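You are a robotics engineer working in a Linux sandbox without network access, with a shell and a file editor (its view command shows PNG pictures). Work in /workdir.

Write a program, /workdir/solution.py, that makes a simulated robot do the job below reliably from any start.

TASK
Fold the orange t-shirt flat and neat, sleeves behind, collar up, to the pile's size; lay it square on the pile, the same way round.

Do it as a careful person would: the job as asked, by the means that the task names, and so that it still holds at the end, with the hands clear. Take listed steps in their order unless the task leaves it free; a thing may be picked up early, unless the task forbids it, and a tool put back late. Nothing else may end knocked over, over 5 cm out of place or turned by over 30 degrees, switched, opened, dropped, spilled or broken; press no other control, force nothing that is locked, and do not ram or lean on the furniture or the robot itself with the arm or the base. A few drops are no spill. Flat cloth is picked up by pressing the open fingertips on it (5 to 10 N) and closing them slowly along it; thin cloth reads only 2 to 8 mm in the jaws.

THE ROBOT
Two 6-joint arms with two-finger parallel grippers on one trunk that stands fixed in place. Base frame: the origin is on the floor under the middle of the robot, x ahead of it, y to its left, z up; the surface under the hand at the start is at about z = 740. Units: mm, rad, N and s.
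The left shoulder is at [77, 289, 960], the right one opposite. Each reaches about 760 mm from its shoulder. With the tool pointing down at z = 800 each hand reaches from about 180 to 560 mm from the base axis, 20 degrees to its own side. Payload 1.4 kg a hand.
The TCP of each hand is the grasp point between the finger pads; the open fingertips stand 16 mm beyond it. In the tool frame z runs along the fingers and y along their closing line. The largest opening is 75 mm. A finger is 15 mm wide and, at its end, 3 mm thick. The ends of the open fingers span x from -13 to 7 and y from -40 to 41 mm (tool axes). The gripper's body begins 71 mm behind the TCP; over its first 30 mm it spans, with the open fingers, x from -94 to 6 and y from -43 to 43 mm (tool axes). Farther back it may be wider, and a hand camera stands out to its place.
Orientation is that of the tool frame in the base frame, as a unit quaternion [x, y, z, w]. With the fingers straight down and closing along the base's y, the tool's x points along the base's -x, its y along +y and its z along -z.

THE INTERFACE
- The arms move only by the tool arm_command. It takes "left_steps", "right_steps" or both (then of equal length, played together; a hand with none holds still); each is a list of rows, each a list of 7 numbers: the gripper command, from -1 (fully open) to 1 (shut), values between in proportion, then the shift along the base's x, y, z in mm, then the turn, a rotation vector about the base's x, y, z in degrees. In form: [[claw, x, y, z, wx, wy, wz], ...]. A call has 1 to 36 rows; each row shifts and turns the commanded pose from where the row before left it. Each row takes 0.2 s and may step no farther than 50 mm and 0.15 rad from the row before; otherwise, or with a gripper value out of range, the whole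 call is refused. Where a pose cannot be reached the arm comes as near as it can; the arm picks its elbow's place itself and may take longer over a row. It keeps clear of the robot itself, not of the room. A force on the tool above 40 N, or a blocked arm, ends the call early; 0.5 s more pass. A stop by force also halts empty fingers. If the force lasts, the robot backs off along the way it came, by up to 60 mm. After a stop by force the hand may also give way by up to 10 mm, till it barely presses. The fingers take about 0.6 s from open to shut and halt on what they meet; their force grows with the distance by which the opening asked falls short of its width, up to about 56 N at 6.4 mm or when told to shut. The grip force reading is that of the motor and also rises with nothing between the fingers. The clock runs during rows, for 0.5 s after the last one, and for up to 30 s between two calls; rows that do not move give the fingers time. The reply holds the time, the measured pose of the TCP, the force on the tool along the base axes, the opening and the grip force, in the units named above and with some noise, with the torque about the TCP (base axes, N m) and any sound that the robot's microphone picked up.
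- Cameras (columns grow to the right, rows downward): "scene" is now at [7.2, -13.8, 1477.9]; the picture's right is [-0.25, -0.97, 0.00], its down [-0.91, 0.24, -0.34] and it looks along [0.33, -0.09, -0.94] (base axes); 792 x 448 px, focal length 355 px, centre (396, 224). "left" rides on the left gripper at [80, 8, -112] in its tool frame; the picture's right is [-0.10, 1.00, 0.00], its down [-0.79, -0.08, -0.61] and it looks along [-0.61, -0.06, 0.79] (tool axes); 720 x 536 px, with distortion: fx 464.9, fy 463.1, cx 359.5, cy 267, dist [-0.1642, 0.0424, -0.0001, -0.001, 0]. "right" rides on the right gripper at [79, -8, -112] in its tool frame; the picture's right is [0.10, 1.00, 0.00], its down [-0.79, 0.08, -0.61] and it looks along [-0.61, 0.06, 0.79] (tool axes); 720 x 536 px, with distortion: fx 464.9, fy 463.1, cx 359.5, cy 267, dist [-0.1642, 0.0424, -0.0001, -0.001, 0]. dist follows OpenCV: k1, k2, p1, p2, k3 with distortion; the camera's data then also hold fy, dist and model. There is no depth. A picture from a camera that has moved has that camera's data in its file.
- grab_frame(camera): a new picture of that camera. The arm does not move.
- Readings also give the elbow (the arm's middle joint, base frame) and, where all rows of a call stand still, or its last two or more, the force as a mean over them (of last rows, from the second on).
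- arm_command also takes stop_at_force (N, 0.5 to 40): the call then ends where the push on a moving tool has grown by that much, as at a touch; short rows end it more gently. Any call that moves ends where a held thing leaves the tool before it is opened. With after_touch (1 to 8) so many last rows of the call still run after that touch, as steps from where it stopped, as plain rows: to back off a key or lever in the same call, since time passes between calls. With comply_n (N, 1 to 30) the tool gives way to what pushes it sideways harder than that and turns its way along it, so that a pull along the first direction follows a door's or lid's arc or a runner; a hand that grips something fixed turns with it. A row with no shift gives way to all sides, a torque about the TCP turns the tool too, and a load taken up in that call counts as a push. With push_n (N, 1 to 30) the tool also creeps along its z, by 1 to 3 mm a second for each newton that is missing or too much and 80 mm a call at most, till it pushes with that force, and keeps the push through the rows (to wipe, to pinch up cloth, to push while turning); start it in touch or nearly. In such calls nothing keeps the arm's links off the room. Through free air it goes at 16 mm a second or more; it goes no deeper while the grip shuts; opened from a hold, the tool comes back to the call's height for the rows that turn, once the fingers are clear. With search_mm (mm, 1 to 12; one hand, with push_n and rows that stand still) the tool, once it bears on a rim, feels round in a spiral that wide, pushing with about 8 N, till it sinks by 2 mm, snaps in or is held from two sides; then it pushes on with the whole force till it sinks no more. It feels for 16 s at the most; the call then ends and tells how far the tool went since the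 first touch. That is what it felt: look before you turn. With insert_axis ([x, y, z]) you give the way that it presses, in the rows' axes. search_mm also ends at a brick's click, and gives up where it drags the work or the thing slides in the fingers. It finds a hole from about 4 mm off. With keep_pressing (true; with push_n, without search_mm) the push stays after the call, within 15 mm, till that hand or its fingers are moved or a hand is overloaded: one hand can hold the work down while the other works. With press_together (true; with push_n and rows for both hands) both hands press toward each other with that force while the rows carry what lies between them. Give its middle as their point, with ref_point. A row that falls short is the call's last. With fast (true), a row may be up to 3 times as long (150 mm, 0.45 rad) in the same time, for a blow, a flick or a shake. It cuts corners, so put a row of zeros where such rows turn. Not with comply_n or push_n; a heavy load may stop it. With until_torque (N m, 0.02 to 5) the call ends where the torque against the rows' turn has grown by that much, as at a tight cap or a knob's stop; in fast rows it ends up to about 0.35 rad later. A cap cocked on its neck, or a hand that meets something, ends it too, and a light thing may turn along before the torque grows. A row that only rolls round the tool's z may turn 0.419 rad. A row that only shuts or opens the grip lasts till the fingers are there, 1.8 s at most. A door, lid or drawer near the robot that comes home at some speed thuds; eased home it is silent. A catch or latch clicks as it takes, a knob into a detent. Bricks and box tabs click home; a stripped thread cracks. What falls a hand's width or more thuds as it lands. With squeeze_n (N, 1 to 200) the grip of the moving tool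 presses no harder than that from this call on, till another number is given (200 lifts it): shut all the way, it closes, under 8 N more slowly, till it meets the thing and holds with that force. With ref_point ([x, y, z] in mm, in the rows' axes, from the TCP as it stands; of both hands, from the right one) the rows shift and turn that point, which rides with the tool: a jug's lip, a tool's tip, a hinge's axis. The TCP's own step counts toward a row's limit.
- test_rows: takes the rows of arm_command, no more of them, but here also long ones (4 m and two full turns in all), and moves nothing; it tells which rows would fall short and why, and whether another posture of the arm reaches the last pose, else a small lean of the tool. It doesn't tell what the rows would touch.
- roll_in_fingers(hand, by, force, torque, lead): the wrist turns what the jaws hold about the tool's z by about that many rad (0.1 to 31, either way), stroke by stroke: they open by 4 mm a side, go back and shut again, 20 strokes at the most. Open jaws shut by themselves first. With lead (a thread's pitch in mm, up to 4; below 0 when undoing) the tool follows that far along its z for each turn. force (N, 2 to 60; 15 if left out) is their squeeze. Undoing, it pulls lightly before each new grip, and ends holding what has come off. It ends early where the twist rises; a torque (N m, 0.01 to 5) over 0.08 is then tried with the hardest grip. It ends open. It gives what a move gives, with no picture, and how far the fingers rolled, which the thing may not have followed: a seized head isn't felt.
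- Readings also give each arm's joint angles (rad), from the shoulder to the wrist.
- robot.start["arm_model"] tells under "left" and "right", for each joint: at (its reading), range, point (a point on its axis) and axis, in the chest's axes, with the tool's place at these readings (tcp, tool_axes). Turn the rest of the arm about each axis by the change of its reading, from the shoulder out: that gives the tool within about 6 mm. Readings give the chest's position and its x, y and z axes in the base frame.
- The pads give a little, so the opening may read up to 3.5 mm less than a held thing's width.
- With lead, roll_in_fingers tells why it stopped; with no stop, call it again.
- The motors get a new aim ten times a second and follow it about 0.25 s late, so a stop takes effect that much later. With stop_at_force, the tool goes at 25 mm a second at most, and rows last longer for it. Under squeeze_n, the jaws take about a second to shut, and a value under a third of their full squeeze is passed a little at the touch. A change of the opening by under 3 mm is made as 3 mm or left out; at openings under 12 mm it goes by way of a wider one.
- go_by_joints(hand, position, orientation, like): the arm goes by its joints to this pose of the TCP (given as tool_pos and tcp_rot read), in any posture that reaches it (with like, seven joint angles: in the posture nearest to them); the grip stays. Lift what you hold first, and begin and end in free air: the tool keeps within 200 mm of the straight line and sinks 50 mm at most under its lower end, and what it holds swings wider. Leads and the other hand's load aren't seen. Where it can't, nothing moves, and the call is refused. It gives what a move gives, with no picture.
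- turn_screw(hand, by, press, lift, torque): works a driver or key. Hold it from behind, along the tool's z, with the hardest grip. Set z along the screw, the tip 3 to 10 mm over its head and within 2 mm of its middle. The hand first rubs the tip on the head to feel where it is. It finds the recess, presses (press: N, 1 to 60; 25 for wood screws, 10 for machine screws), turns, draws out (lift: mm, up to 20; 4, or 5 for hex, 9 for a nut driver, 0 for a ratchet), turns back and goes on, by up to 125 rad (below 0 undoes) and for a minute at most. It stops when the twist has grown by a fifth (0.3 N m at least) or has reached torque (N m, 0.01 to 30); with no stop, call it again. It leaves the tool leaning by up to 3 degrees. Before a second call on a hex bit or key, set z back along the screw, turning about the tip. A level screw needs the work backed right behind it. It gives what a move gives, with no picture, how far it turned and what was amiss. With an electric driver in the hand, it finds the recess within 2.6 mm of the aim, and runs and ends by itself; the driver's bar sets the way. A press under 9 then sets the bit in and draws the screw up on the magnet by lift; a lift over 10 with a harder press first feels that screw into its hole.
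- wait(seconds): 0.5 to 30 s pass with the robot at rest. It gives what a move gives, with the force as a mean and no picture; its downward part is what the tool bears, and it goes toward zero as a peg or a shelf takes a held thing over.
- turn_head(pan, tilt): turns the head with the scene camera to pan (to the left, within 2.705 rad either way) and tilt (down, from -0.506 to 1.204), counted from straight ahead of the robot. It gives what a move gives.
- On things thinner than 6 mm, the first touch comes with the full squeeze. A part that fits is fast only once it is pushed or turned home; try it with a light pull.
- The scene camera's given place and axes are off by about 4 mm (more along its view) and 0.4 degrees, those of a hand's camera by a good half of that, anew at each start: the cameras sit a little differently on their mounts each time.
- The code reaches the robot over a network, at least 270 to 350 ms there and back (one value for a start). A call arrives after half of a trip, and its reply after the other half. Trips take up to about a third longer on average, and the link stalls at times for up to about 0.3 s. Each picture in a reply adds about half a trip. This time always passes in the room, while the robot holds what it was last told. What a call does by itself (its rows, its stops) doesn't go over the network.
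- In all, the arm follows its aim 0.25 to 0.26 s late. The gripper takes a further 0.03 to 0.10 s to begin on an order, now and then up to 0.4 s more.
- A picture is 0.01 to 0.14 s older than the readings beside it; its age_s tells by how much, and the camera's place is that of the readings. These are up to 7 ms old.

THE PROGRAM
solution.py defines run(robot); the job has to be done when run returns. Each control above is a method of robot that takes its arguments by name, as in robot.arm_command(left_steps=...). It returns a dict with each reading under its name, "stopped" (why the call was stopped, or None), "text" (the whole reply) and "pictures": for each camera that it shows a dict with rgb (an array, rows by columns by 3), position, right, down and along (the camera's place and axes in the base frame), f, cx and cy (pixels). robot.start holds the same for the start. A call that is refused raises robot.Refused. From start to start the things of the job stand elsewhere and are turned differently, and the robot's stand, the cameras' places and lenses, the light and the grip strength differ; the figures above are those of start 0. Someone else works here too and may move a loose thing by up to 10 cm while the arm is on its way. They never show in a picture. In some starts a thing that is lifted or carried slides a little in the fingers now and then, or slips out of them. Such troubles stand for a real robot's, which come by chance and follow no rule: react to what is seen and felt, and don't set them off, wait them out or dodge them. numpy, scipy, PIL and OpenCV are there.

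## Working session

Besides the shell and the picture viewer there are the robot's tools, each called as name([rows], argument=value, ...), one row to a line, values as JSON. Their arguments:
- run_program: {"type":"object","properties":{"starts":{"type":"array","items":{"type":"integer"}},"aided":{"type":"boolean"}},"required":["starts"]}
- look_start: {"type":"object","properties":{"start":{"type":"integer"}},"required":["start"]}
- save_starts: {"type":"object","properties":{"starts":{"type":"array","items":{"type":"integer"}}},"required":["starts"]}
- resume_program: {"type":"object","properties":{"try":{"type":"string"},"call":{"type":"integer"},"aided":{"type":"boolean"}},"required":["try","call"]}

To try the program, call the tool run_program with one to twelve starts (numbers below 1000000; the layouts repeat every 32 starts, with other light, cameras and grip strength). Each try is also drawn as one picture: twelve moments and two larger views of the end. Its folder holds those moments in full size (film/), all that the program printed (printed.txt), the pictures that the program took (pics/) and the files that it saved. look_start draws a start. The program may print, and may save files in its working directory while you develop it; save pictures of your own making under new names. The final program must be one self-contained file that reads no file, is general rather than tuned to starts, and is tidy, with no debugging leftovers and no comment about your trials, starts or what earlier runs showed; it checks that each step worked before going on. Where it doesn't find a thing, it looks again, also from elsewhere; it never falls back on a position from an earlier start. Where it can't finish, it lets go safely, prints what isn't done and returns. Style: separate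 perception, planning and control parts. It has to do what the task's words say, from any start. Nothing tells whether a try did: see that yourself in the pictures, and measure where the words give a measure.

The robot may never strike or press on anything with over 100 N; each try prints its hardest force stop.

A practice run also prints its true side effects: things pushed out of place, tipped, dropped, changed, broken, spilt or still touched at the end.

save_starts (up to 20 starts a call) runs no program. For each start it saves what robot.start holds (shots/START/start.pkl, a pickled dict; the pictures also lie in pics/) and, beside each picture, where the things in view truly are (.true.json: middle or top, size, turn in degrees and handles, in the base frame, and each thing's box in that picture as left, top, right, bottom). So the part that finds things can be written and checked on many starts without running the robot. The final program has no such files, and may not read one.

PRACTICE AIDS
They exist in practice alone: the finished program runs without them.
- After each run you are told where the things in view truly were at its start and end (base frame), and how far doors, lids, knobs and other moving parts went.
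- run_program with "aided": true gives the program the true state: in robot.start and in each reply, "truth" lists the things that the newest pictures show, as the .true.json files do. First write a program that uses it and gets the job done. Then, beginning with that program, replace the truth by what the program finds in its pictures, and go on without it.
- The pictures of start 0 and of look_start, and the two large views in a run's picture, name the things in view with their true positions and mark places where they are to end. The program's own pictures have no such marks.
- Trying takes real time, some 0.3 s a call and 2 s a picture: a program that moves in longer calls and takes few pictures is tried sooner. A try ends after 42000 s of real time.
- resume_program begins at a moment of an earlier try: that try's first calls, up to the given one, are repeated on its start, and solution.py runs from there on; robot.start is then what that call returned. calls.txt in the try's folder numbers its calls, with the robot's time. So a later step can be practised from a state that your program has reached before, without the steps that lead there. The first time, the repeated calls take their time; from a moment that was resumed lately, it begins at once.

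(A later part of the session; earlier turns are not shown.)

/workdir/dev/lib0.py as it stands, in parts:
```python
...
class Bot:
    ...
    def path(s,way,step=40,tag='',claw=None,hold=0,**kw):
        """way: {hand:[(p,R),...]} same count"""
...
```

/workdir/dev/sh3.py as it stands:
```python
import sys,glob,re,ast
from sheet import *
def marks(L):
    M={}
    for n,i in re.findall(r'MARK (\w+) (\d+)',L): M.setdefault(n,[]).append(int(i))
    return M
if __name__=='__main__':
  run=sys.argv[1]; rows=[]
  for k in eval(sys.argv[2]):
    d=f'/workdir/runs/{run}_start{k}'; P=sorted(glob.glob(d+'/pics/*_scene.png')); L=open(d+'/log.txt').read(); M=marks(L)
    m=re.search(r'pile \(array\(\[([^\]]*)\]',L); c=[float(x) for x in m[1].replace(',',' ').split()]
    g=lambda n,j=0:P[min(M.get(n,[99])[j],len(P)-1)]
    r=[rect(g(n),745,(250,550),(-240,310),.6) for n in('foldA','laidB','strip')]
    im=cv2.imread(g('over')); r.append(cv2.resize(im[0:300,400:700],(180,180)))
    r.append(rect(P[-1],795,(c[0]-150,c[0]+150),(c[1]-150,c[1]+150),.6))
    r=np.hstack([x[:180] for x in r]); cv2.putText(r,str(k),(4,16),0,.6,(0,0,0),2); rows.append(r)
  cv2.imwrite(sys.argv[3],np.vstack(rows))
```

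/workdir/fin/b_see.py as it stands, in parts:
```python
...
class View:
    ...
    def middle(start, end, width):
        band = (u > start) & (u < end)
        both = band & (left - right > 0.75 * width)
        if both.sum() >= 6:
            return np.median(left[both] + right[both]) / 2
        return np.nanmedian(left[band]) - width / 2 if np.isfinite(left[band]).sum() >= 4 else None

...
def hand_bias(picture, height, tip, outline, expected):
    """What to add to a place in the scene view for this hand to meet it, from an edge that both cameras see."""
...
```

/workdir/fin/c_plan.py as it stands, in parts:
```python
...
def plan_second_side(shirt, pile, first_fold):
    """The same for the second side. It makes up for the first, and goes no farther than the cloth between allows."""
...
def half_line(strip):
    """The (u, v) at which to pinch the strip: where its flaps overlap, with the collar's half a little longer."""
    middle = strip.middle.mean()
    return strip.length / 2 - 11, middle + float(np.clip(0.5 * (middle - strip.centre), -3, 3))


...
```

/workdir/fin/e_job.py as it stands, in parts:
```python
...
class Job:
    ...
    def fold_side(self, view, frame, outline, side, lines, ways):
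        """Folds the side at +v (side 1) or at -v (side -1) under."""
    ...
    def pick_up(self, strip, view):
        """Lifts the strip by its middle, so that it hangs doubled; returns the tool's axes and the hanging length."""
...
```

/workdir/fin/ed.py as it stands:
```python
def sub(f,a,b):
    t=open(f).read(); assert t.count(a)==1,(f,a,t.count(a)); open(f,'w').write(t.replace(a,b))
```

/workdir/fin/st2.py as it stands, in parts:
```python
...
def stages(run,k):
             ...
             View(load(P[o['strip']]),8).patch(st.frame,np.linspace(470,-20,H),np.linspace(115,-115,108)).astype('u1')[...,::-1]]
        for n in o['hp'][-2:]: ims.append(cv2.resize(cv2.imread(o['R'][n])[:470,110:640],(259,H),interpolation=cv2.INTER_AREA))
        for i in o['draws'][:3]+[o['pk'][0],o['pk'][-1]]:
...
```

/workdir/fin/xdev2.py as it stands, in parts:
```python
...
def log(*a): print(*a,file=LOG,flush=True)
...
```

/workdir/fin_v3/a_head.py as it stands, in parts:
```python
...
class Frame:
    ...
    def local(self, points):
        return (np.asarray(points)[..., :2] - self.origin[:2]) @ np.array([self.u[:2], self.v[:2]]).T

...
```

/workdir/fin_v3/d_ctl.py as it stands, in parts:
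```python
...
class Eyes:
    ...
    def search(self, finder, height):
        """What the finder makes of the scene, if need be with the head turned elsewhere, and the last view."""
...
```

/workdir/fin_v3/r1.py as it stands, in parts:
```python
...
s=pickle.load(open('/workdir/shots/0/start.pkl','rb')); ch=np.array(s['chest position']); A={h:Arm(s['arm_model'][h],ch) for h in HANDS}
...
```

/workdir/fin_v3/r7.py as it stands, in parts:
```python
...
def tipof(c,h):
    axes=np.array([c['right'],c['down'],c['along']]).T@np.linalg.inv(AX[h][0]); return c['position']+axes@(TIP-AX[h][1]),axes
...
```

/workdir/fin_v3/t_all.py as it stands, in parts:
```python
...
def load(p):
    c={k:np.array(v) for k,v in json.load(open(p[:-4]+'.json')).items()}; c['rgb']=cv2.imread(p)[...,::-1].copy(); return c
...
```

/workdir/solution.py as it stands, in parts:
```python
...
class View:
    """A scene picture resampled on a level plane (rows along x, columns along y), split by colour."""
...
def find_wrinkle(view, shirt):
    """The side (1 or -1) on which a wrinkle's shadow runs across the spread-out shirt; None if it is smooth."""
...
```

run_program(starts=[131,100,101,102,103,104,105,106,107,108,109,110], aided=true)

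```text
start 131: the program ran to its end; ended at 148 s after 75 calls; force stops 0; side effects: none; picture: runs/027_start131/film.png
truly, at the start (base frame, mm): orange t-shirt middle [537.0, 82.0, 742.0], its own corners (two of the hem, then the upper outer ends) [[313.0, 257.0, 742.0], [299.0, -75.0, 742.0], [642.0, -175.0, 743.0], [662.0, 329.0, 743.0]], the middle of its top edge [740.0, 73.0, 742.0], 100% lying open; folded blue t-shirt middle [407.0, -243.0, 771.0], turned -99.0 degrees; folded white t-shirt middle [405.0, -245.0, 750.0], turned -101.0 degrees
truly, at the end (base frame, mm): orange t-shirt middle [408.0, -248.0, 798.0], its own corners (two of the hem, then the upper outer ends) [[475.0, -306.0, 798.0], [462.0, -270.0, 786.0], [480.0, -204.0, 789.0], [481.0, -297.0, 804.0]], the middle of its top edge [505.0, -268.0, 784.0], 25% lying open; folded blue t-shirt middle [407.0, -243.0, 771.0], turned -99.0 degrees; folded white t-shirt middle [405.0, -245.0, 750.0], turned -101.0 degrees
The shirt is folded and lies on the pile: against the pile its length differs by -10 mm, its width by -4 mm, its edges by up to 19 mm and its direction by 1 degrees

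start 100: the program ran to its end; ended at 158 s after 79 calls; force stops 0; side effects: none; picture: runs/027_start100/film.png
truly, at the start (base frame, mm): orange t-shirt middle [424.0, 20.0, 742.0], its own corners (two of the hem, then the upper outer ends) [[199.0, 194.0, 742.0], [187.0, -139.0, 742.0], [530.0, -237.0, 743.0], [548.0, 268.0, 743.0]], the middle of its top edge [627.0, 12.0, 742.0], 100% lying open; folded blue t-shirt middle [435.0, -399.0, 771.0], turned -93.0 degrees; folded white t-shirt middle [433.0, -399.0, 750.0], turned -95.0 degrees
truly, at the end (base frame, mm): orange t-shirt middle [431.0, -398.0, 794.0], its own corners (two of the hem, then the upper outer ends) [[531.0, -420.0, 790.0], [518.0, -412.0, 790.0], [484.0, -326.0, 787.0], [504.0, -415.0, 795.0]], the middle of its top edge [533.0, -428.0, 792.0], 26% lying open; folded blue t-shirt middle [434.0, -399.0, 771.0], turned -93.0 degrees; folded white t-shirt middle [433.0, -399.0, 750.0], turned -95.0 degrees
The shirt is folded and lies on the pile: against the pile its length differs by 7 mm, its width by 13 mm, its edges by up to 7 mm and its direction by -0 degrees

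start 101: the program ran to its end; ended at 126 s after 66 calls; force stops 0; side effects: none; picture: runs/027_start101/film.png
truly, at the start (base frame, mm): orange t-shirt middle [489.0, 18.0, 742.0], its own corners (two of the hem, then the upper outer ends) [[230.0, 138.0, 742.0], [293.0, -189.0, 742.0], [649.0, -208.0, 743.0], [554.0, 287.0, 743.0]], the middle of its top edge [688.0, 56.0, 742.0], 100% lying open; folded blue t-shirt middle [482.0, -393.0, 771.0], turned -107.0 degrees; folded white t-shirt middle [480.0, -389.0, 750.0], turned -110.0 degrees
truly, at the end (base frame, mm): orange t-shirt middle [470.0, -374.0, 795.0], its own corners (two of the hem, then the upper outer ends) [[576.0, -390.0, 786.0], [549.0, -406.0, 795.0], [542.0, -321.0, 798.0], [511.0, -440.0, 797.0]], the middle of its top edge [564.0, -425.0, 783.0], 25% lying open; folded blue t-shirt middle [482.0, -393.0, 771.0], turned -107.0 degrees; folded white t-shirt middle [480.0, -389.0, 750.0], turned -110.0 degrees
The shirt is folded and lies on the pile: against the pile its length differs by 11 mm, its width by 2 mm, its edges by up to 12 mm and its direction by -2 degrees

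start 102: the program ran to its end; ended at 188 s after 102 calls; force stops 0; side effects: none; picture: runs/027_start102/film.png
truly, at the start (base frame, mm): orange t-shirt middle [462.0, 21.0, 742.0], its own corners (two of the hem, then the upper outer ends) [[221.0, 173.0, 742.0], [241.0, -159.0, 742.0], [592.0, -224.0, 743.0], [561.0, 280.0, 743.0]], the middle of its top edge [665.0, 33.0, 742.0], 100% lying open; folded blue t-shirt middle [299.0, -353.0, 771.0], turned -94.0 degrees; folded white t-shirt middle [297.0, -354.0, 750.0], turned -96.0 degrees
truly, at the end (base frame, mm): orange t-shirt middle [308.0, -349.0, 792.0], its own corners (two of the hem, then the upper outer ends) [[413.0, -400.0, 781.0], [366.0, -405.0, 788.0], [359.0, -348.0, 799.0], [423.0, -261.0, 741.0]], the middle of its top edge [386.0, -383.0, 787.0], 30% lying open; folded blue t-shirt middle [299.0, -353.0, 771.0], turned -94.0 degrees; folded white t-shirt middle [297.0, -354.0, 750.0], turned -96.0 degrees
truly, parts that move: washing machine start button slides from 0 (shut) to 2 (open) mm: -0 at the start, -0 to -0 on the way, -0 at the end
Not done: the shirt does not lie neatly on the pile: against the pile its length differs by 16 mm, its width by 49 mm, its edges by up to 39 mm and its direction by -3 degrees

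start 103: the program ran to its end; ended at 138 s after 69 calls; force stops 0; side effects: none; picture: runs/027_start103/film.png
truly, at the start (base frame, mm): orange t-shirt middle [489.0, 106.0, 742.0], its own corners (two of the hem, then the upper outer ends) [[250.0, 262.0, 742.0], [265.0, -71.0, 742.0], [615.0, -141.0, 743.0], [593.0, 363.0, 743.0]], the middle of its top edge [692.0, 115.0, 742.0], 100% lying open; folded blue t-shirt middle [515.0, -362.0, 771.0], turned -98.0 degrees; folded white t-shirt middle [513.0, -364.0, 750.0], turned -101.0 degrees
truly, at the end (base frame, mm): orange t-shirt middle [509.0, -352.0, 796.0], its own corners (two of the hem, then the upper outer ends) [[598.0, -363.0, 805.0], [594.0, -359.0, 799.0], [562.0, -306.0, 796.0], [559.0, -409.0, 792.0]], the middle of its top edge [616.0, -371.0, 788.0], 25% lying open; folded blue t-shirt middle [515.0, -362.0, 771.0], turned -98.0 degrees; folded white t-shirt middle [513.0, -364.0, 750.0], turned -101.0 degrees
The shirt is folded and lies on the pile: against the pile its length differs by 0 mm, its width by -5 mm, its edges by up to 17 mm and its direction by 2 degrees

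start 104: the program ran to its end; ended at 129 s after 66 calls; force stops 0; side effects: none; picture: runs/027_start104/film.png
truly, at the start (base frame, mm): orange t-shirt middle [496.0, -72.0, 742.0], its own corners (two of the hem, then the upper outer ends) [[284.0, 119.0, 742.0], [248.0, -212.0, 742.0], [582.0, -335.0, 743.0], [638.0, 166.0, 743.0]], the middle of its top edge [698.0, -94.0, 742.0], 100% lying open; folded blue t-shirt middle [443.0, -500.0, 771.0], turned -113.0 degrees; folded white t-shirt middle [441.0, -492.0, 750.0], turned -116.0 degrees
truly, at the end (base frame, mm): orange t-shirt middle [437.0, -507.0, 796.0], its own corners (two of the hem, then the upper outer ends) [[506.0, -571.0, 798.0], [516.0, -544.0, 798.0], [507.0, -471.0, 790.0], [476.0, -567.0, 798.0]], the middle of its top edge [532.0, -564.0, 799.0], 25% lying open; folded blue t-shirt middle [443.0, -500.0, 771.0], turned -113.0 degrees; folded white t-shirt middle [441.0, -492.0, 750.0], turned -116.0 degrees
The shirt is folded and lies on the pile: against the pile its length differs by 2 mm, its width by -2 mm, its edges by up to 10 mm and its direction by -1 degrees

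start 105: the program ran to its end; ended at 151 s after 77 calls; force stops 0; side effects: none; picture: runs/027_start105/film.png
truly, at the start (base frame, mm): orange t-shirt middle [452.0, 33.0, 742.0], its own corners (two of the hem, then the upper outer ends) [[216.0, 192.0, 742.0], [226.0, -141.0, 742.0], [575.0, -216.0, 743.0], [559.0, 289.0, 743.0]], the middle of its top edge [655.0, 39.0, 742.0], 100% lying open; folded blue t-shirt middle [343.0, -400.0, 771.0], turned -120.0 degrees; folded white t-shirt middle [342.0, -392.0, 750.0], turned -122.0 degrees
truly, at the end (base frame, mm): orange t-shirt middle [329.0, -400.0, 794.0], its own corners (two of the hem, then the upper outer ends) [[391.0, -458.0, 796.0], [400.0, -420.0, 791.0], [407.0, -425.0, 802.0], [360.0, -475.0, 795.0]], the middle of its top edge [421.0, -461.0, 789.0], 28% lying open; folded blue t-shirt middle [343.0, -400.0, 771.0], turned -120.0 degrees; folded white t-shirt middle [342.0, -392.0, 750.0], turned -122.0 degrees
The shirt is folded and lies on the pile: against the pile its length differs by 10 mm, its width by 7 mm, its edges by up to 15 mm and its direction by -4 degrees

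start 106: the program ran to its end; ended at 149 s after 76 calls; force stops 0; side effects: none; picture: runs/027_start106/film.png
truly, at the start (base frame, mm): orange t-shirt middle [451.0, 2.0, 742.0], its own corners (two of the hem, then the upper outer ends) [[274.0, 226.0, 742.0], [182.0, -94.0, 742.0], [492.0, -272.0, 743.0], [631.0, 213.0, 743.0]], the middle of its top edge [646.0, -54.0, 742.0], 100% lying open; folded blue t-shirt middle [342.0, -426.0, 771.0], turned -82.0 degrees; folded white t-shirt middle [342.0, -418.0, 750.0], turned -85.0 degrees
truly, at the end (base frame, mm): orange t-shirt middle [332.0, -422.0, 795.0], its own corners (two of the hem, then the upper outer ends) [[411.0, -450.0, 801.0], [403.0, -394.0, 793.0], [402.0, -380.0, 801.0], [402.0, -467.0, 797.0]], the middle of its top edge [446.0, -424.0, 791.0], 27% lying open; folded blue t-shirt middle [342.0, -421.0, 771.0], turned -83.0 degrees; folded white t-shirt middle [342.0, -414.0, 750.0], turned -86.0 degrees
The shirt is folded and lies on the pile: against the pile its length differs by 10 mm, its width by 14 mm, its edges by up to 8 mm and its direction by -5 degrees

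start 107: the program ran to its end; ended at 162 s after 82 calls; force stops 0; side effects: none; picture: runs/027_start107/film.png
truly, at the start (base frame, mm): orange t-shirt middle [578.0, 107.0, 742.0], its own corners (two of the hem, then the upper outer ends) [[324.0, 236.0, 742.0], [374.0, -93.0, 742.0], [730.0, -125.0, 743.0], [654.0, 373.0, 743.0]], the middle of its top edge [779.0, 137.0, 742.0], 100% lying open; folded blue t-shirt middle [503.0, -341.0, 771.0], turned -77.0 degrees; folded white t-shirt middle [502.0, -332.0, 750.0], turned -80.0 degrees
truly, at the end (base frame, mm): orange t-shirt middle [507.0, -357.0, 796.0], its own corners (two of the hem, then the upper outer ends) [[597.0, -360.0, 784.0], [576.0, -328.0, 794.0], [566.0, -312.0, 804.0], [565.0, -369.0, 793.0]], the middle of its top edge [611.0, -329.0, 795.0], 25% lying open; folded blue t-shirt middle [504.0, -343.0, 771.0], turned -77.0 degrees; folded white t-shirt middle [503.0, -334.0, 750.0], turned -80.0 degrees
The shirt is folded and lies on the pile: against the pile its length differs by -1 mm, its width by -7 mm, its edges by up to 17 mm and its direction by -0 degrees

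start 108: the program ran to its end; ended at 125 s after 65 calls; force stops 0; side effects: none; picture: runs/027_start108/film.png
truly, at the start (base frame, mm): orange t-shirt middle [482.0, 161.0, 742.0], its own corners (two of the hem, then the upper outer ends) [[276.0, 358.0, 742.0], [230.0, 28.0, 742.0], [561.0, -105.0, 743.0], [631.0, 395.0, 743.0]], the middle of its top edge [683.0, 133.0, 742.0], 100% lying open; folded blue t-shirt middle [363.0, -308.0, 771.0], turned -102.0 degrees; folded white t-shirt middle [361.0, -308.0, 750.0], turned -105.0 degrees
truly, at the end (base frame, mm): orange t-shirt middle [347.0, -301.0, 794.0], its own corners (two of the hem, then the upper outer ends) [[419.0, -355.0, 797.0], [428.0, -315.0, 790.0], [424.0, -275.0, 795.0], [399.0, -354.0, 797.0]], the middle of its top edge [445.0, -336.0, 783.0], 27% lying open; folded blue t-shirt middle [363.0, -308.0, 771.0], turned -102.0 degrees; folded white t-shirt middle [361.0, -308.0, 750.0], turned -105.0 degrees
The shirt is folded and lies on the pile: against the pile its length differs by 5 mm, its width by 13 mm, its edges by up to 13 mm and its direction by -3 degrees

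start 109: the program ran to its end; ended at 130 s after 72 calls; force stops 0; side effects: none; picture: runs/027_start109/film.png
truly, at the start (base frame, mm): orange t-shirt middle [438.0, -16.0, 742.0], its own corners (two of the hem, then the upper outer ends) [[211.0, 156.0, 742.0], [203.0, -177.0, 742.0], [547.0, -271.0, 743.0], [559.0, 233.0, 743.0]], the middle of its top edge [641.0, -21.0, 742.0], 100% lying open; folded blue t-shirt middle [293.0, -383.0, 771.0], turned -85.0 degrees; folded white t-shirt middle [294.0, -377.0, 750.0], turned -88.0 degrees
truly, at the end (base frame, mm): orange t-shirt middle [282.0, -391.0, 794.0], its own corners (two of the hem, then the upper outer ends) [[366.0, -418.0, 800.0], [364.0, -378.0, 790.0], [340.0, -325.0, 787.0], [356.0, -421.0, 802.0]], the middle of its top edge [388.0, -398.0, 783.0], 26% lying open; folded blue t-shirt middle [294.0, -386.0, 771.0], turned -87.0 degrees; folded white t-shirt middle [294.0, -381.0, 750.0], turned -89.0 degrees
The shirt is folded and lies on the pile: against the pile its length differs by 6 mm, its width by 10 mm, its edges by up to 8 mm and its direction by 2 degrees

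start 110: the program ran to its end; ended at 190 s after 94 calls; force stops 0; side effects: none; picture: runs/027_start110/film.png
truly, at the start (base frame, mm): orange t-shirt middle [473.0, 27.0, 742.0], its own corners (two of the hem, then the upper outer ends) [[267.0, 225.0, 742.0], [220.0, -105.0, 742.0], [551.0, -239.0, 743.0], [622.0, 261.0, 743.0]], the middle of its top edge [674.0, -2.0, 742.0], 100% lying open; folded blue t-shirt middle [390.0, -400.0, 771.0], turned -115.0 degrees; folded white t-shirt middle [389.0, -391.0, 750.0], turned -118.0 degrees
truly, at the end (base frame, mm): orange t-shirt middle [391.0, -378.0, 794.0], its own corners (two of the hem, then the upper outer ends) [[495.0, -406.0, 803.0], [441.0, -431.0, 791.0], [461.0, -365.0, 797.0], [517.0, -420.0, 776.0]], the middle of its top edge [455.0, -444.0, 793.0], 26% lying open; folded blue t-shirt middle [389.0, -401.0, 771.0], turned -115.0 degrees; folded white t-shirt middle [387.0, -392.0, 750.0], turned -118.0 degrees
Not done: the shirt does not lie neatly on the pile: against the pile its length differs by 26 mm, its width by 28 mm, its edges by up to 32 mm and its direction by -22 degrees
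```

```bash
cd /workdir/dev; python sh4.py "[('027',k,-1,795) for k in [131]+list(range(100,111))]" /tmp/s2.png; cd ../fin; cat > sumr.sh <<'EOF'
r=$1; for d in ../runs/${r}_start*; do k=${d##*start}; echo $k slides $(grep -c "see_shirt<place" $d/log.txt) side $(grep -c "pinch<fold_side(9)" $d/log.txt) half $(grep "^t=.* pinch<pick_up" $d/log.txt | grep -o "w[0-9]\.[0-9]*$" | tr '\n' ' ') hang $(grep "^t=[0-9.]* \(pick_up\|bring_over_pile\|lay_on_pile\)<" $d/log.txt | grep -o " w[0-9.]*" | tr -d '\n') draws $(grep -c "^snap [0-9]* lay_on_pile<do" $d/log.txt); done
EOF
bash sumr.sh 027; python cal.py 027
```

```text
100 slides 2 side 2 half w8.1 hang w7.9 w7.7 w7.6 w7.6 w7.6 w7.6 draws 2
101 slides 2 side 2 half w7.4 hang w6.8 w6.7 w6.5 w6.7 draws 1
102 slides 2 side 2 half w5.2 w5.5 w6.7 hang w5.9 w4.1 w4.1 w4.1 w4.1 w4.1 w4.1 w4.1 draws 3
103 slides 2 side 2 half w7.0 w8.6 hang w8.3 w8.0 w7.7 w7.7 draws 1
104 slides 2 side 2 half w8.1 hang w7.9 w7.7 w7.7 w7.7 draws 1
105 slides 2 side 4 half w7.8 hang w7.7 w7.4 w7.4 w7.4 w7.4 w7.4 draws 2
106 slides 2 side 4 half w8.4 hang w7.8 w7.8 w7.8 w7.5 w7.5 w7.8 draws 2
107 slides 3 side 4 half w8.2 hang w8.2 w7.4 w7.4 w7.4 w7.0 w7.0 draws 2
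108 slides 2 side 2 half w7.4 hang w7.4 w7.0 w7.0 w7.0 draws 1
109 slides 2 side 2 half w7.8 hang w7.6 w7.3 w7.3 w7.3 draws 1
110 slides 2 side 2 half w6.0 w7.7 hang w7.4 w7.2 w7.0 w7.0 w7.0 w4.3 w4.3 w4.3 draws 3
131 slides 3 side 2 half w8.9 hang w8.6 w8.4 w8.4 w8.2 w8.2 w8.4 draws 2
100 pile[-4 3]1 [130 23 11][126 5 -7] near[-100 5 156] far[ 94 4 192] neck[ 99 -28] miss[1 6 7 7]
101 pile[-15 6]1 [114 4 -7] near[-115 15 146] far[ 85 3 177] neck[88 -9] miss[12 -8 -1 10]
102 pile[ 6 -0]2 [128 32 18][132 8 -24][132 2 -16] near[-102 19 110] far[ 93 -8 214] neck[ 89 -16] miss[ 2 10 14 39]
103 pile[-6 3]1 [118 7 -0] near[-106 1 153] far[101 13 172] neck[101 -8] miss[ -2 -17 3 12]
104 pile[-1 -2]1 [128 -6 -6] near[-99 -2 146] far[ 95 -12 187] neck[107 -12] miss[ -8 8 10 -10]
105 pile[ 5 -12]1 [118 -17 -7][118 -7 3] near[-114 2 148] far[ 87 -16 197] neck[98 3] miss[ 8 15 3 -8]
106 pile[-6 -7]-0 [118 -10 -15][114 -6 -1] near[-106 15 148] far[ 91 -8 193] neck[103 -4] miss[4 6 6 8]
107 pile[-4 12]1 [122 14 14][124 0 -6] near[-101 -12 141] far[104 -18 181] neck[108 5] miss[ -8 10 7 -17]
108 pile[-11 -2]0 [108 9 -6] near[-116 9 144] far[ 82 1 194] neck[ 86 -11] miss[13 4 -7 9]
109 pile[1 2]-0 [114 5 4] near[-111 0 145] far[ 86 -6 197] neck[ 93 -17] miss[ 6 8 -1 2]
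110 pile[-10 2]1 [154 11 -21][142 18 -19][142 17 -3] near[-125 27 96] far[ 79 18 212] neck[ 78 -30] miss[23 -5 4 32]
131 pile[-12 -0]1 [144 43 20][130 7 -5] near[-85 -1 136] far[104 3 187] neck[101 -12] miss[-19 -6 9 2]
[-106.    3.  146.   92.   -3.  192.   99.  -12.    3.    6.    5.    7.] [10. 10. 17.  8. 11. 12.  9. 10. 11.  9.  5. 16.]
```

View /tmp/s2.png

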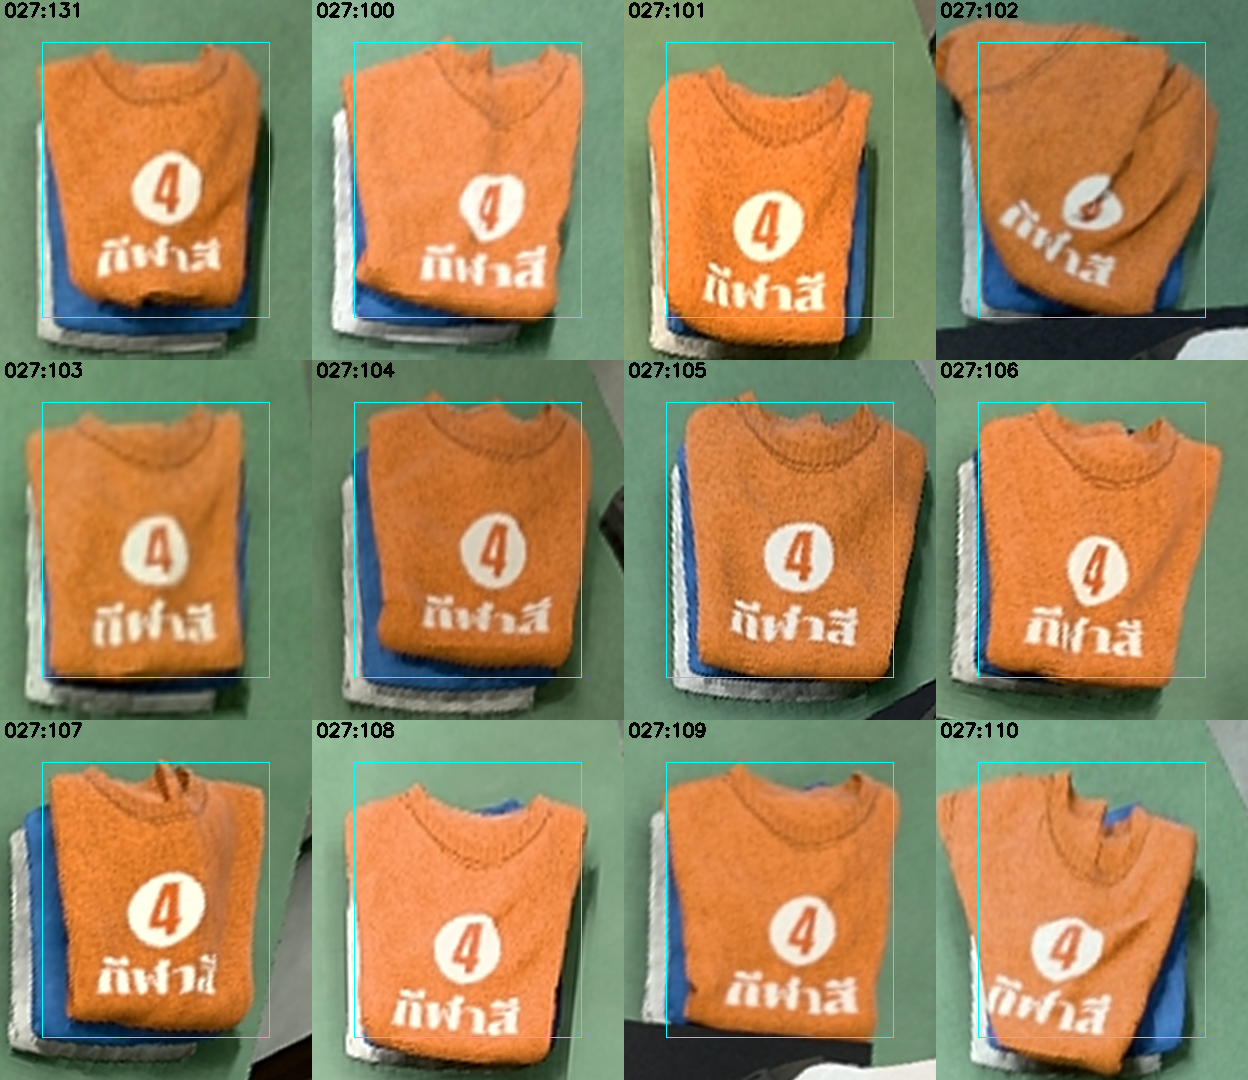

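```bash
cd /workdir/fin; python - <<'EOF'
from ed import sub
sub('st2.py',"for n in o['hp'][-2:]: ims","for n in [o['hs']]: ims")
EOF
python st2.py 027 102 110 100 107 131; cat > tab.py <<'EOF'
from st2 import *
for d in sorted(sum((glob.glob(f'/workdir/runs/{r}_start*') for r in sys.argv[1:]),[])):
    run,k=d[14:17],d.split('start')[1]; o=stages(run,k); st=o['S']; s=o['shirt']; h=o['H']; L=s.length
    w=[float(x) for x in re.findall(r"pinch<pick_up.* w(\d\.\d)\b",o['t'])]
    own=h.frame.local(h.outline); free=-np.median(own[(abs(own[:,0]-.42*L)<25)&(own[:,1]<-100),1]); A=np.polyval(h.fold,.48*L); W=np.ptp(st.middle); u,v=half_line(st)
    ea=(A+free)-s.width   # first flap's length is width-(A+free)
    fa=s.width-(A+free); fb=A+free-W
    print(run,k,'W %.0f'%W,'flapA %.0f flapB %.0f'%(fa,fb),'A edge %.0f B edge %.0f'%(W/2-fa,fb-W/2),'print %.0f'%(st.middle.mean()-st.centre),'pinch %.0f'%(v-st.middle.mean()),w)
EOF
python tab.py 026 027
```

```text
102 A [85. 61.] mid [ 85. -86.] chest [100. -97.] print 10 half_line [210.  -3.]
110 A [88. 62.] mid [ 81. -82.] chest [ 96. -92.] print -4 half_line [207.   1.]
100 A [100.  67.] mid [ 81. -81.] chest [ 92. -88.] print -13 half_line [207.   3.]
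107 A [72. 54.] mid [ 76. -76.] chest [ 96. -93.] print 13 half_line [206.  -3.]
131 A [85. 48.] mid [ 75. -75.] chest [ 93. -93.] print 7 half_line [208.  -3.]
026 67 W 153 flapA 91 flapB 80 A edge -15 B edge 4 print 0 pinch 0 [7.8]
026 72 W 161 flapA 81 flapB 84 A edge -1 B edge 4 print 6 pinch 3 [7.0, 7.3]
026 77 W 156 flapA 82 flapB 88 A edge -3 B edge 10 print 10 pinch 3 [7.4]
026 78 W 164 flapA 90 flapB 80 A edge -7 B edge -3 print 5 pinch 2 [7.5]
026 81 W 154 flapA 97 flapB 82 A edge -20 B edge 5 print -6 pinch -3 [8.2]
026 82 W 151 flapA 91 flapB 94 A edge -15 B edge 19 print 1 pinch 1 [7.7]
026 86 W 147 flapA 86 flapB 93 A edge -12 B edge 20 print -1 pinch -0 [6.6, 9.0]
026 87 W 146 flapA 85 flapB 97 A edge -12 B edge 24 print 4 pinch 2 [8.3]
026 89 W 156 flapA 80 flapB 89 A edge -3 B edge 11 print 6 pinch 3 [8.0]
026 94 W 160 flapA 83 flapB 90 A edge -3 B edge 10 print 2 pinch 1 [7.3]
026 98 W 154 flapA 95 flapB 85 A edge -18 B edge 8 print -7 pinch -3 [8.8]
026 99 W 153 flapA 84 flapB 88 A edge -8 B edge 12 print 1 pinch 0 [7.6]
027 100 W 162 flapA 80 flapB 86 A edge 1 B edge 5 print 14 pinch 3 [8.1]
027 101 W 150 flapA 86 flapB 95 A edge -11 B edge 21 print 7 pinch 3 [7.4]
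027 102 W 171 flapA 95 flapB 69 A edge -10 B edge -17 print -10 pinch -3 [5.2, 5.5, 6.7]
027 103 W 152 flapA 90 flapB 89 A edge -14 B edge 13 print 2 pinch 1 [7.0, 8.6]
027 104 W 158 flapA 87 flapB 87 A edge -8 B edge 8 print 1 pinch 0 [8.1]
027 105 W 158 flapA 93 flapB 82 A edge -14 B edge 3 print -8 pinch -3 [7.8]
027 106 W 155 flapA 96 flapB 79 A edge -18 B edge 1 print -5 pinch -2 [8.4]
027 107 W 152 flapA 96 flapB 74 A edge -20 B edge -2 print -12 pinch -3 [8.2]
027 108 W 156 flapA 93 flapB 81 A edge -15 B edge 3 print -1 pinch -0 [7.4]
027 109 W 152 flapA 84 flapB 94 A edge -9 B edge 18 print 1 pinch 0 [7.8]
027 110 W 163 flapA 89 flapB 77 A edge -7 B edge -4 print 3 pinch 2 [6.0, 7.7]
027 131 W 150 flapA 94 flapB 82 A edge -19 B edge 7 print -8 pinch -3 [8.9]
```

View /tmp/a.png

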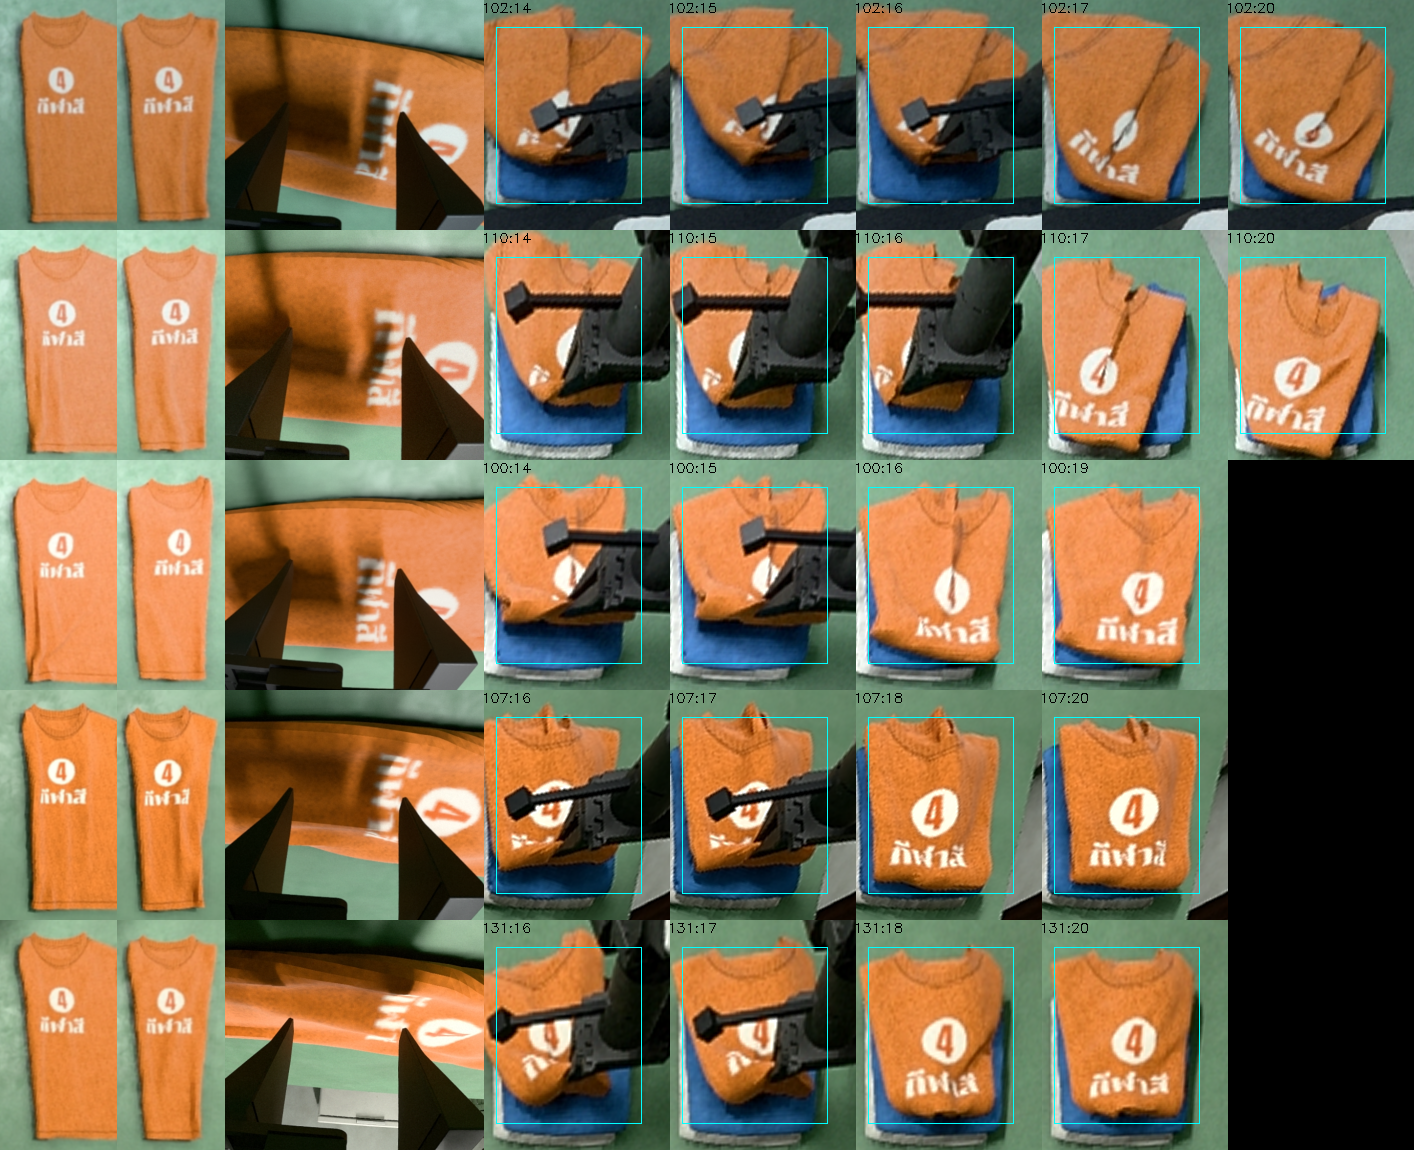

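```bash
cd /workdir/fin; cat > b3.py <<'EOF'
from st2 import *
from r7 import tipof
import pickle
X=[]
vec=lambda l,c:np.array([float(x) for x in re.search(r'\| %s \[([^]]*)\]'%c,l).group(1).split()])
wid=lambda l,c:float(re.search(r'\| %s [^|]*? w([\d.]+)'%c,l).group(1))
for d in sorted(sum((glob.glob(f'/workdir/runs/{r}_start*') for r in sys.argv[1:]),[])):
    run,k=d[14:17],d.split('start')[1]; o=stages(run,k); h=o['H']; s=o['shirt']; st=o['S']; L=s.length; P=o['P']
    l2,w=plan_second_side(s,o['pile'],h.fold); num=lambda p:int(p.split('/')[-1][:3])
    seg=o['t'].split('see_half_folded<fold_second')[-1].split('see_strip')[0].split('\n'); r=[]; own=h.frame.local(st.outline)
    for hand,part in (('left',.86),('right',.12)):
        c=hand[0]; Q=[p for p in sorted(glob.glob(d+f'/pics/*_{hand}.png')) if num(P[o['half']])<num(p)<num(P[o['strip']])]
        cam=load(Q[-1]); b=hand_bias(cam,4,tipof(cam,hand)[0],h.outline,np.zeros(2)); b=np.full(2,np.nan) if b is None else b; bv=b@h.frame.v[:2]
        i=[i for i,l in enumerate(seg) if 'pinch<fold_side(9)' in l and f'| {c}' in l][-1]; end=[l for l in seg if l.startswith('t=') and ' fold_side<fold_second' in l][-1]
        V=lambda l:-(h.frame.local(vec(l,c))[1]-bv)-l2[hand]
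        e=own[abs(own[:,0]-part*L)<14]; m=(e[:,1].max()+e[:,1].min())/2; le,ri=np.median(e[e[:,1]>m+30,1]),np.median(e[e[:,1]<m-30,1])
        plan=np.polyval(h.fold,part*L)+np.interp(part,[.06,.905],[l2['right'],l2['left']])
        r+=[le-ri-plan,bv,V(seg[i-1]),V(seg[i]),V(end),wid(seg[i],c),l2[hand],le-np.polyval(h.fold,part*L)]
    plan=np.polyval(h.fold,.48*L)+np.interp(.48,[.06,.905],[l2['right'],l2['left']])
    r=[np.ptp(st.middle),plan,np.ptp(st.middle)-plan]+r; X.append(r); print(run,k.rjust(3),' '.join('%4.0f'%x if j not in(8,16) else '%4.1f'%x for j,x in enumerate(r)))
X=np.array(X); print('W plan err | L: err bias press shut end jaw line drag | R: same'); np.set_printoptions(precision=1); print(np.nanmean(X,0),np.nanstd(X,0),sep='\n')
ok=~np.isnan(X).any(1); np.set_printoptions(precision=2); C=np.corrcoef(X[ok].T); print(C[2],C[3],C[11],sep='\n')
EOF
python b3.py 026 027; python - <<'EOF'
import json,glob
f=glob.glob('/workdir/shots/3/pics/*scene*true.json')
print(f[:1]); print(open(f[0]).read()[:1500] if f else glob.glob('/workdir/shots/3/*/*'))
EOF
```

```text
026  67  153  150    4    0   -8    6    2    3  3.1   95  -20    5   -8    3   -3   -8  3.1   65  -14
026  72  161  153    8   10   -5    6    4   10  2.8   96  -17   16  -10    2   -1   -7  3.5   49   -5
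026  77  156  150    6    0   -3    1   -3    2  3.1   85  -24   13   -8    3   -1   -9  3.2   57   -0
026  78  164  154   11    4    3    8    7   13  3.1   92  -28   27   -3    3    5   -4  3.4   64    4
026  81  154  152    2    3    9    6    7    9  3.1   97  -22   11    6   -1   -5  -12  3.1   67    2
026  82  151  155   -4   -4   11    4    1   -2  3.4   89  -25   13   11    3    3   -6  4.3   69    3
026  86  147  150   -3   -5   -5    0    0    3  3.1   88  -27    3    0    5   -1  -10  2.7   59   -5
026  87  146  151   -5   -4   -6    1   -2    2  4.1   86  -26    0   -7    2   -2  -11  3.7   62   -8
026  89  156  151    5    5   -5   -2   -6   -4  3.4   82  -17   10  -10    0   -5  -13  3.2   60   -3
026  94  160  154    6   11    9    1   -2    3  3.3   87  -17   11   12    1   -2   -9  3.1   57   -2
026  98  154  153    1    4    5    7    7   13  3.4   92  -28    1    5    2   -3   -9  3.4   72  -12
026  99  153  150    3    7   -3    6    6   10  3.0   95  -23   12   -7    2   -3   -7  2.9   51   -3
027 100  162  151   11    2    5    1   -5   -1  3.8   83  -23   20    2    0    1   -7  3.1   53   10
027 101  150  153   -3   -4   -4    5    2    6  3.1   88  -38    5   -6   -0   -3  -11  3.1   61  -10
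027 102  171  154   17   18    4    7    7   11  3.0  100  -17   18    8    1    2   -3  2.6   63   -3
027 103  152  153   -0   -2    3    3    0    4  2.9   92  -27   16    2    2   -1   -7  3.5   63    3
027 104  158  153    5    6   -2    7    7   13  3.5   89  -32   10   -1    2   -4  -10  3.1   60   -8
027 105  158  153    4    5   -3    6   -0   10  3.8  101  -25   -4    3   -1   -6  -16  2.7   60   -9
027 106  155  152    3   11   -1    5    5   11  3.2   98  -21   -6    1   -0   -4  -13  3.2   63  -13
027 107  152  142   10   26  -10    6    9   13  3.5   99   -6   16   -6    5    3   -3  3.1   60   -6
027 108  156  152    4   14   -3    5    5   10  3.1   99  -18   -3   -3    1    2   -5  3.1   63  -12
027 109  152  152   -0    3    5    1   -2    3  3.5   90  -20    1    1   -0   -4  -12  3.2   56  -11
027 110  163  151   12   11   -8    6    5   11  3.1   96  -19   23  -11    3    6    1  3.1   56   -1
027 131  150  149    1    6   -6    7    4    8  3.5  100  -23    7   -7    4   -5   -7  2.9   65  -10
W plan err | L: err bias press shut end jaw line drag | R: same
[155.6 151.6   4.    5.4  -0.8   4.3   2.4   6.7   3.3  92.4 -22.6   9.4  -1.4   1.8  -1.3  -8.2   3.2  60.7  -4.8]
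[5.7 2.4 5.3 7.4 5.8 2.7 4.2 5.2 0.3 5.6 6.1 8.4 6.7 1.7 3.2 3.7 0.3 5.2 6. ]
[ 0.9  -0.06  1.    0.7  -0.04  0.32  0.25  0.39 -0.22  0.26  0.5   0.62 -0.05  0.03  0.48  0.51 -0.38 -0.32  0.32]
[ 0.5  -0.36  0.7   1.   -0.2   0.4   0.51  0.57 -0.12  0.58  0.75  0.19 -0.04  0.06  0.29  0.42 -0.35 -0.15 -0.13]
[ 0.56 -0.03  0.62  0.19  0.15  0.15  0.12  0.05 -0.32 -0.12  0.17  1.   -0.08  0.32  0.65  0.69  0.11 -0.26  0.78]
['/workdir/shots/3/pics/000_scene.true.json']
{"time_s": 0.0, "things": [{"name": "orange t-shirt", "centre": [537.0, 82.0, 742.0], "corners": [[642.0, -175.0, 743.0], [662.0, 329.0, 743.0], [313.0, 257.0, 742.0], [299.0, -75.0, 742.0]], "top_z": 748.0, "own_corners": [[313.0, 257.0, 742.0], [299.0, -75.0, 742.0], [642.0, -175.0, 743.0], [662.0, 329.0, 743.0]], "lies_open": 1.0, "neck": [740.0, 73.0, 742.0], "box": [356, 152, 480, 286]}, {"name": "folded blue t-shirt", "centre": [407.0, -243.0, 771.0], "size": [189.0, 229.0, 21.0], "yaw": -99.0, "tilt": 0, "foot_top_z": [761.0, 782.0], "box": [493, 230, 574, 318]}, {"name": "folded white t-shirt", "centre": [405.0, -245.0, 750.0], "size": [189.0, 229.0, 21.0], "yaw": -101.0, "tilt": 0, "foot_top_z": [738.0, 762.0], "box": [487, 271, 549, 321]}]}
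```

```bash
cd /workdir/fin; cat > b4.py <<'EOF'
import stages as S1, st2 as S2, importlib.util, pickle, os
from st2 import *
from r7 import tipof
X=[];names=[]
for run in sys.argv[1:]:
    ds=sorted(glob.glob(f'/workdir/runs/{run}_start*')); src=open(ds[0]+'/solution.py').read().split('\nimport sys\n')[0].split('\nimport time,sys\n')[0]; M={}; exec(src,M)
    for d in ds:
        k=d.split('start')[1]; P=sorted(glob.glob(d+'/pics/*_scene.png'))
        if len(P)<14: continue
        o=S2.stages(run,k) if run>='026' and os.path.exists(d+'/log.txt') else S1.stages(run,k); h=o['H']; s=o['shirt']; st=o['S']; L=s.length
        if find_wrinkle(View(load(P[o['turned']]),2),s): continue
        l1,_=M['plan_first_side'](s,o['pile']); l2,_=M['plan_second_side'](s,o['pile'],h.fold); own=h.frame.local(st.outline); ho=h.frame.local(h.outline)
        def W(part):
            e=own[abs(own[:,0]-part*L)<14]; m=(e[:,1].max()+e[:,1].min())/2; return np.median(e[e[:,1]>m+30,1])-np.median(e[e[:,1]<m-30,1])
        A=lambda part:np.median(ho[(abs(ho[:,0]-part*L)<14)&(ho[:,1]>20),1])
        free=-np.median(ho[(abs(ho[:,0]-.42*L)<25)&(ho[:,1]<-100),1])
        X.append([W(.86),np.ptp(st.middle),W(.12),A(.86),A(.48),A(.12),l2['left'],l2['right'],l1['left'],l1['right'],s.width,free,st.middle.mean()-st.centre,int(run)]); names.append((run,k))
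pickle.dump((np.array(X),names),open('/tmp/b4.pkl','wb'))
EOF
python b4.py 022 023 024 025 026 027; python - <<'EOF'
import pickle,numpy as np
X,names=pickle.load(open('/tmp/b4.pkl','rb')); np.set_printoptions(precision=2,suppress=True,linewidth=200)
N='Wsh Wmid Whem Ash Amid Ahem lBl lBr lAl lAr W0 free print run'.split(); c=lambda n:X[:,N.index(n)]
print(len(X)); 
for r in np.unique(c('run')): m=c('run')==r; print(int(r),m.sum(),X[m].mean(0).round(0)[:-1],X[m].std(0).round(1)[:6])
def fit(y,xs):
    A=np.c_[[c(x)-c(x).mean() for x in xs]+[np.ones(len(X))]].T; b=np.linalg.lstsq(A,c(y),rcond=None)[0]; res=c(y)-A@b; s=np.sqrt(res@res/(len(X)-len(b))); se=s*np.sqrt(np.diag(np.linalg.inv(A.T@A)))
    print(y,'~',' '.join(f'{x}:{u:.2f}±{e:.2f}' for x,u,e in zip(xs,b,se)),'res %.1f'%s)
fit('Wsh',['Ash','lBl','lAl']); fit('Whem',['Ahem','lBr','lAr']); fit('Wmid',['Amid','lBl','lBr','free']); fit('Wmid',['Ash','Amid','Ahem','lBl','lBr','free']); fit('Wmid',['Wsh','Whem']); fit('Ash',['lAl']); fit('Ahem',['lAr']); fit('print',['Amid','lBl','lBr'])
EOF
```

```text
56
22 5 [175. 155. 144.  83.  72.  63.  89.  70.  91.  64. 333. 166.  -4.] [7.5 2.  5.7 6.2 2.7 2.9]
23 9 [174. 156. 144.  86.  76.  64.  84.  68.  90.  64. 331. 166.   1.] [5.6 4.  4.1 3.5 4.3 5.5]
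24 8 [173. 160. 156.  85.  78.  73.  87.  70.  91.  69. 332. 166.   2.] [4.7 3.7 5.3 2.3 2.9 4.9]
25 10 [188. 162. 146.  nan  76.  68.  96.  66.  93.  64. 332. 166.  -3.] [7.6 5.3 9.1 nan 3.9 7.4]
26 12 [183. 155. 135.  nan  77.  60.  90.  61.  96.  58. 329. 166.   2.] [6.2 5.1 8.  nan 3.6 6.4]
27 12 [188. 157. 133.  87.  75.  61.  95.  60.  94.  58. 330. 165.  -1.] [ 7.8  6.  10.2  5.   6.2  5.3]
 ** On entry to DLASCL parameter number  4 had an illegal value
 ** On entry to DLASCL parameter number  4 had an illegal value
numpy/_core/fromnumeric.py:3860: RuntimeWarning: Mean of empty slice.
  return _methods._mean(a, axis=axis, dtype=dtype,
numpy/_core/_methods.py:144: RuntimeWarning: invalid value encountered in scalar divide
  ret = ret.dtype.type(ret / rcount)
Traceback (most recent call last):
  File "<stdin>", line 9, in <module>
  File "<stdin>", line 7, in fit
numpy.linalg.LinAlgError: SVD did not converge in Linear Least Squares
```

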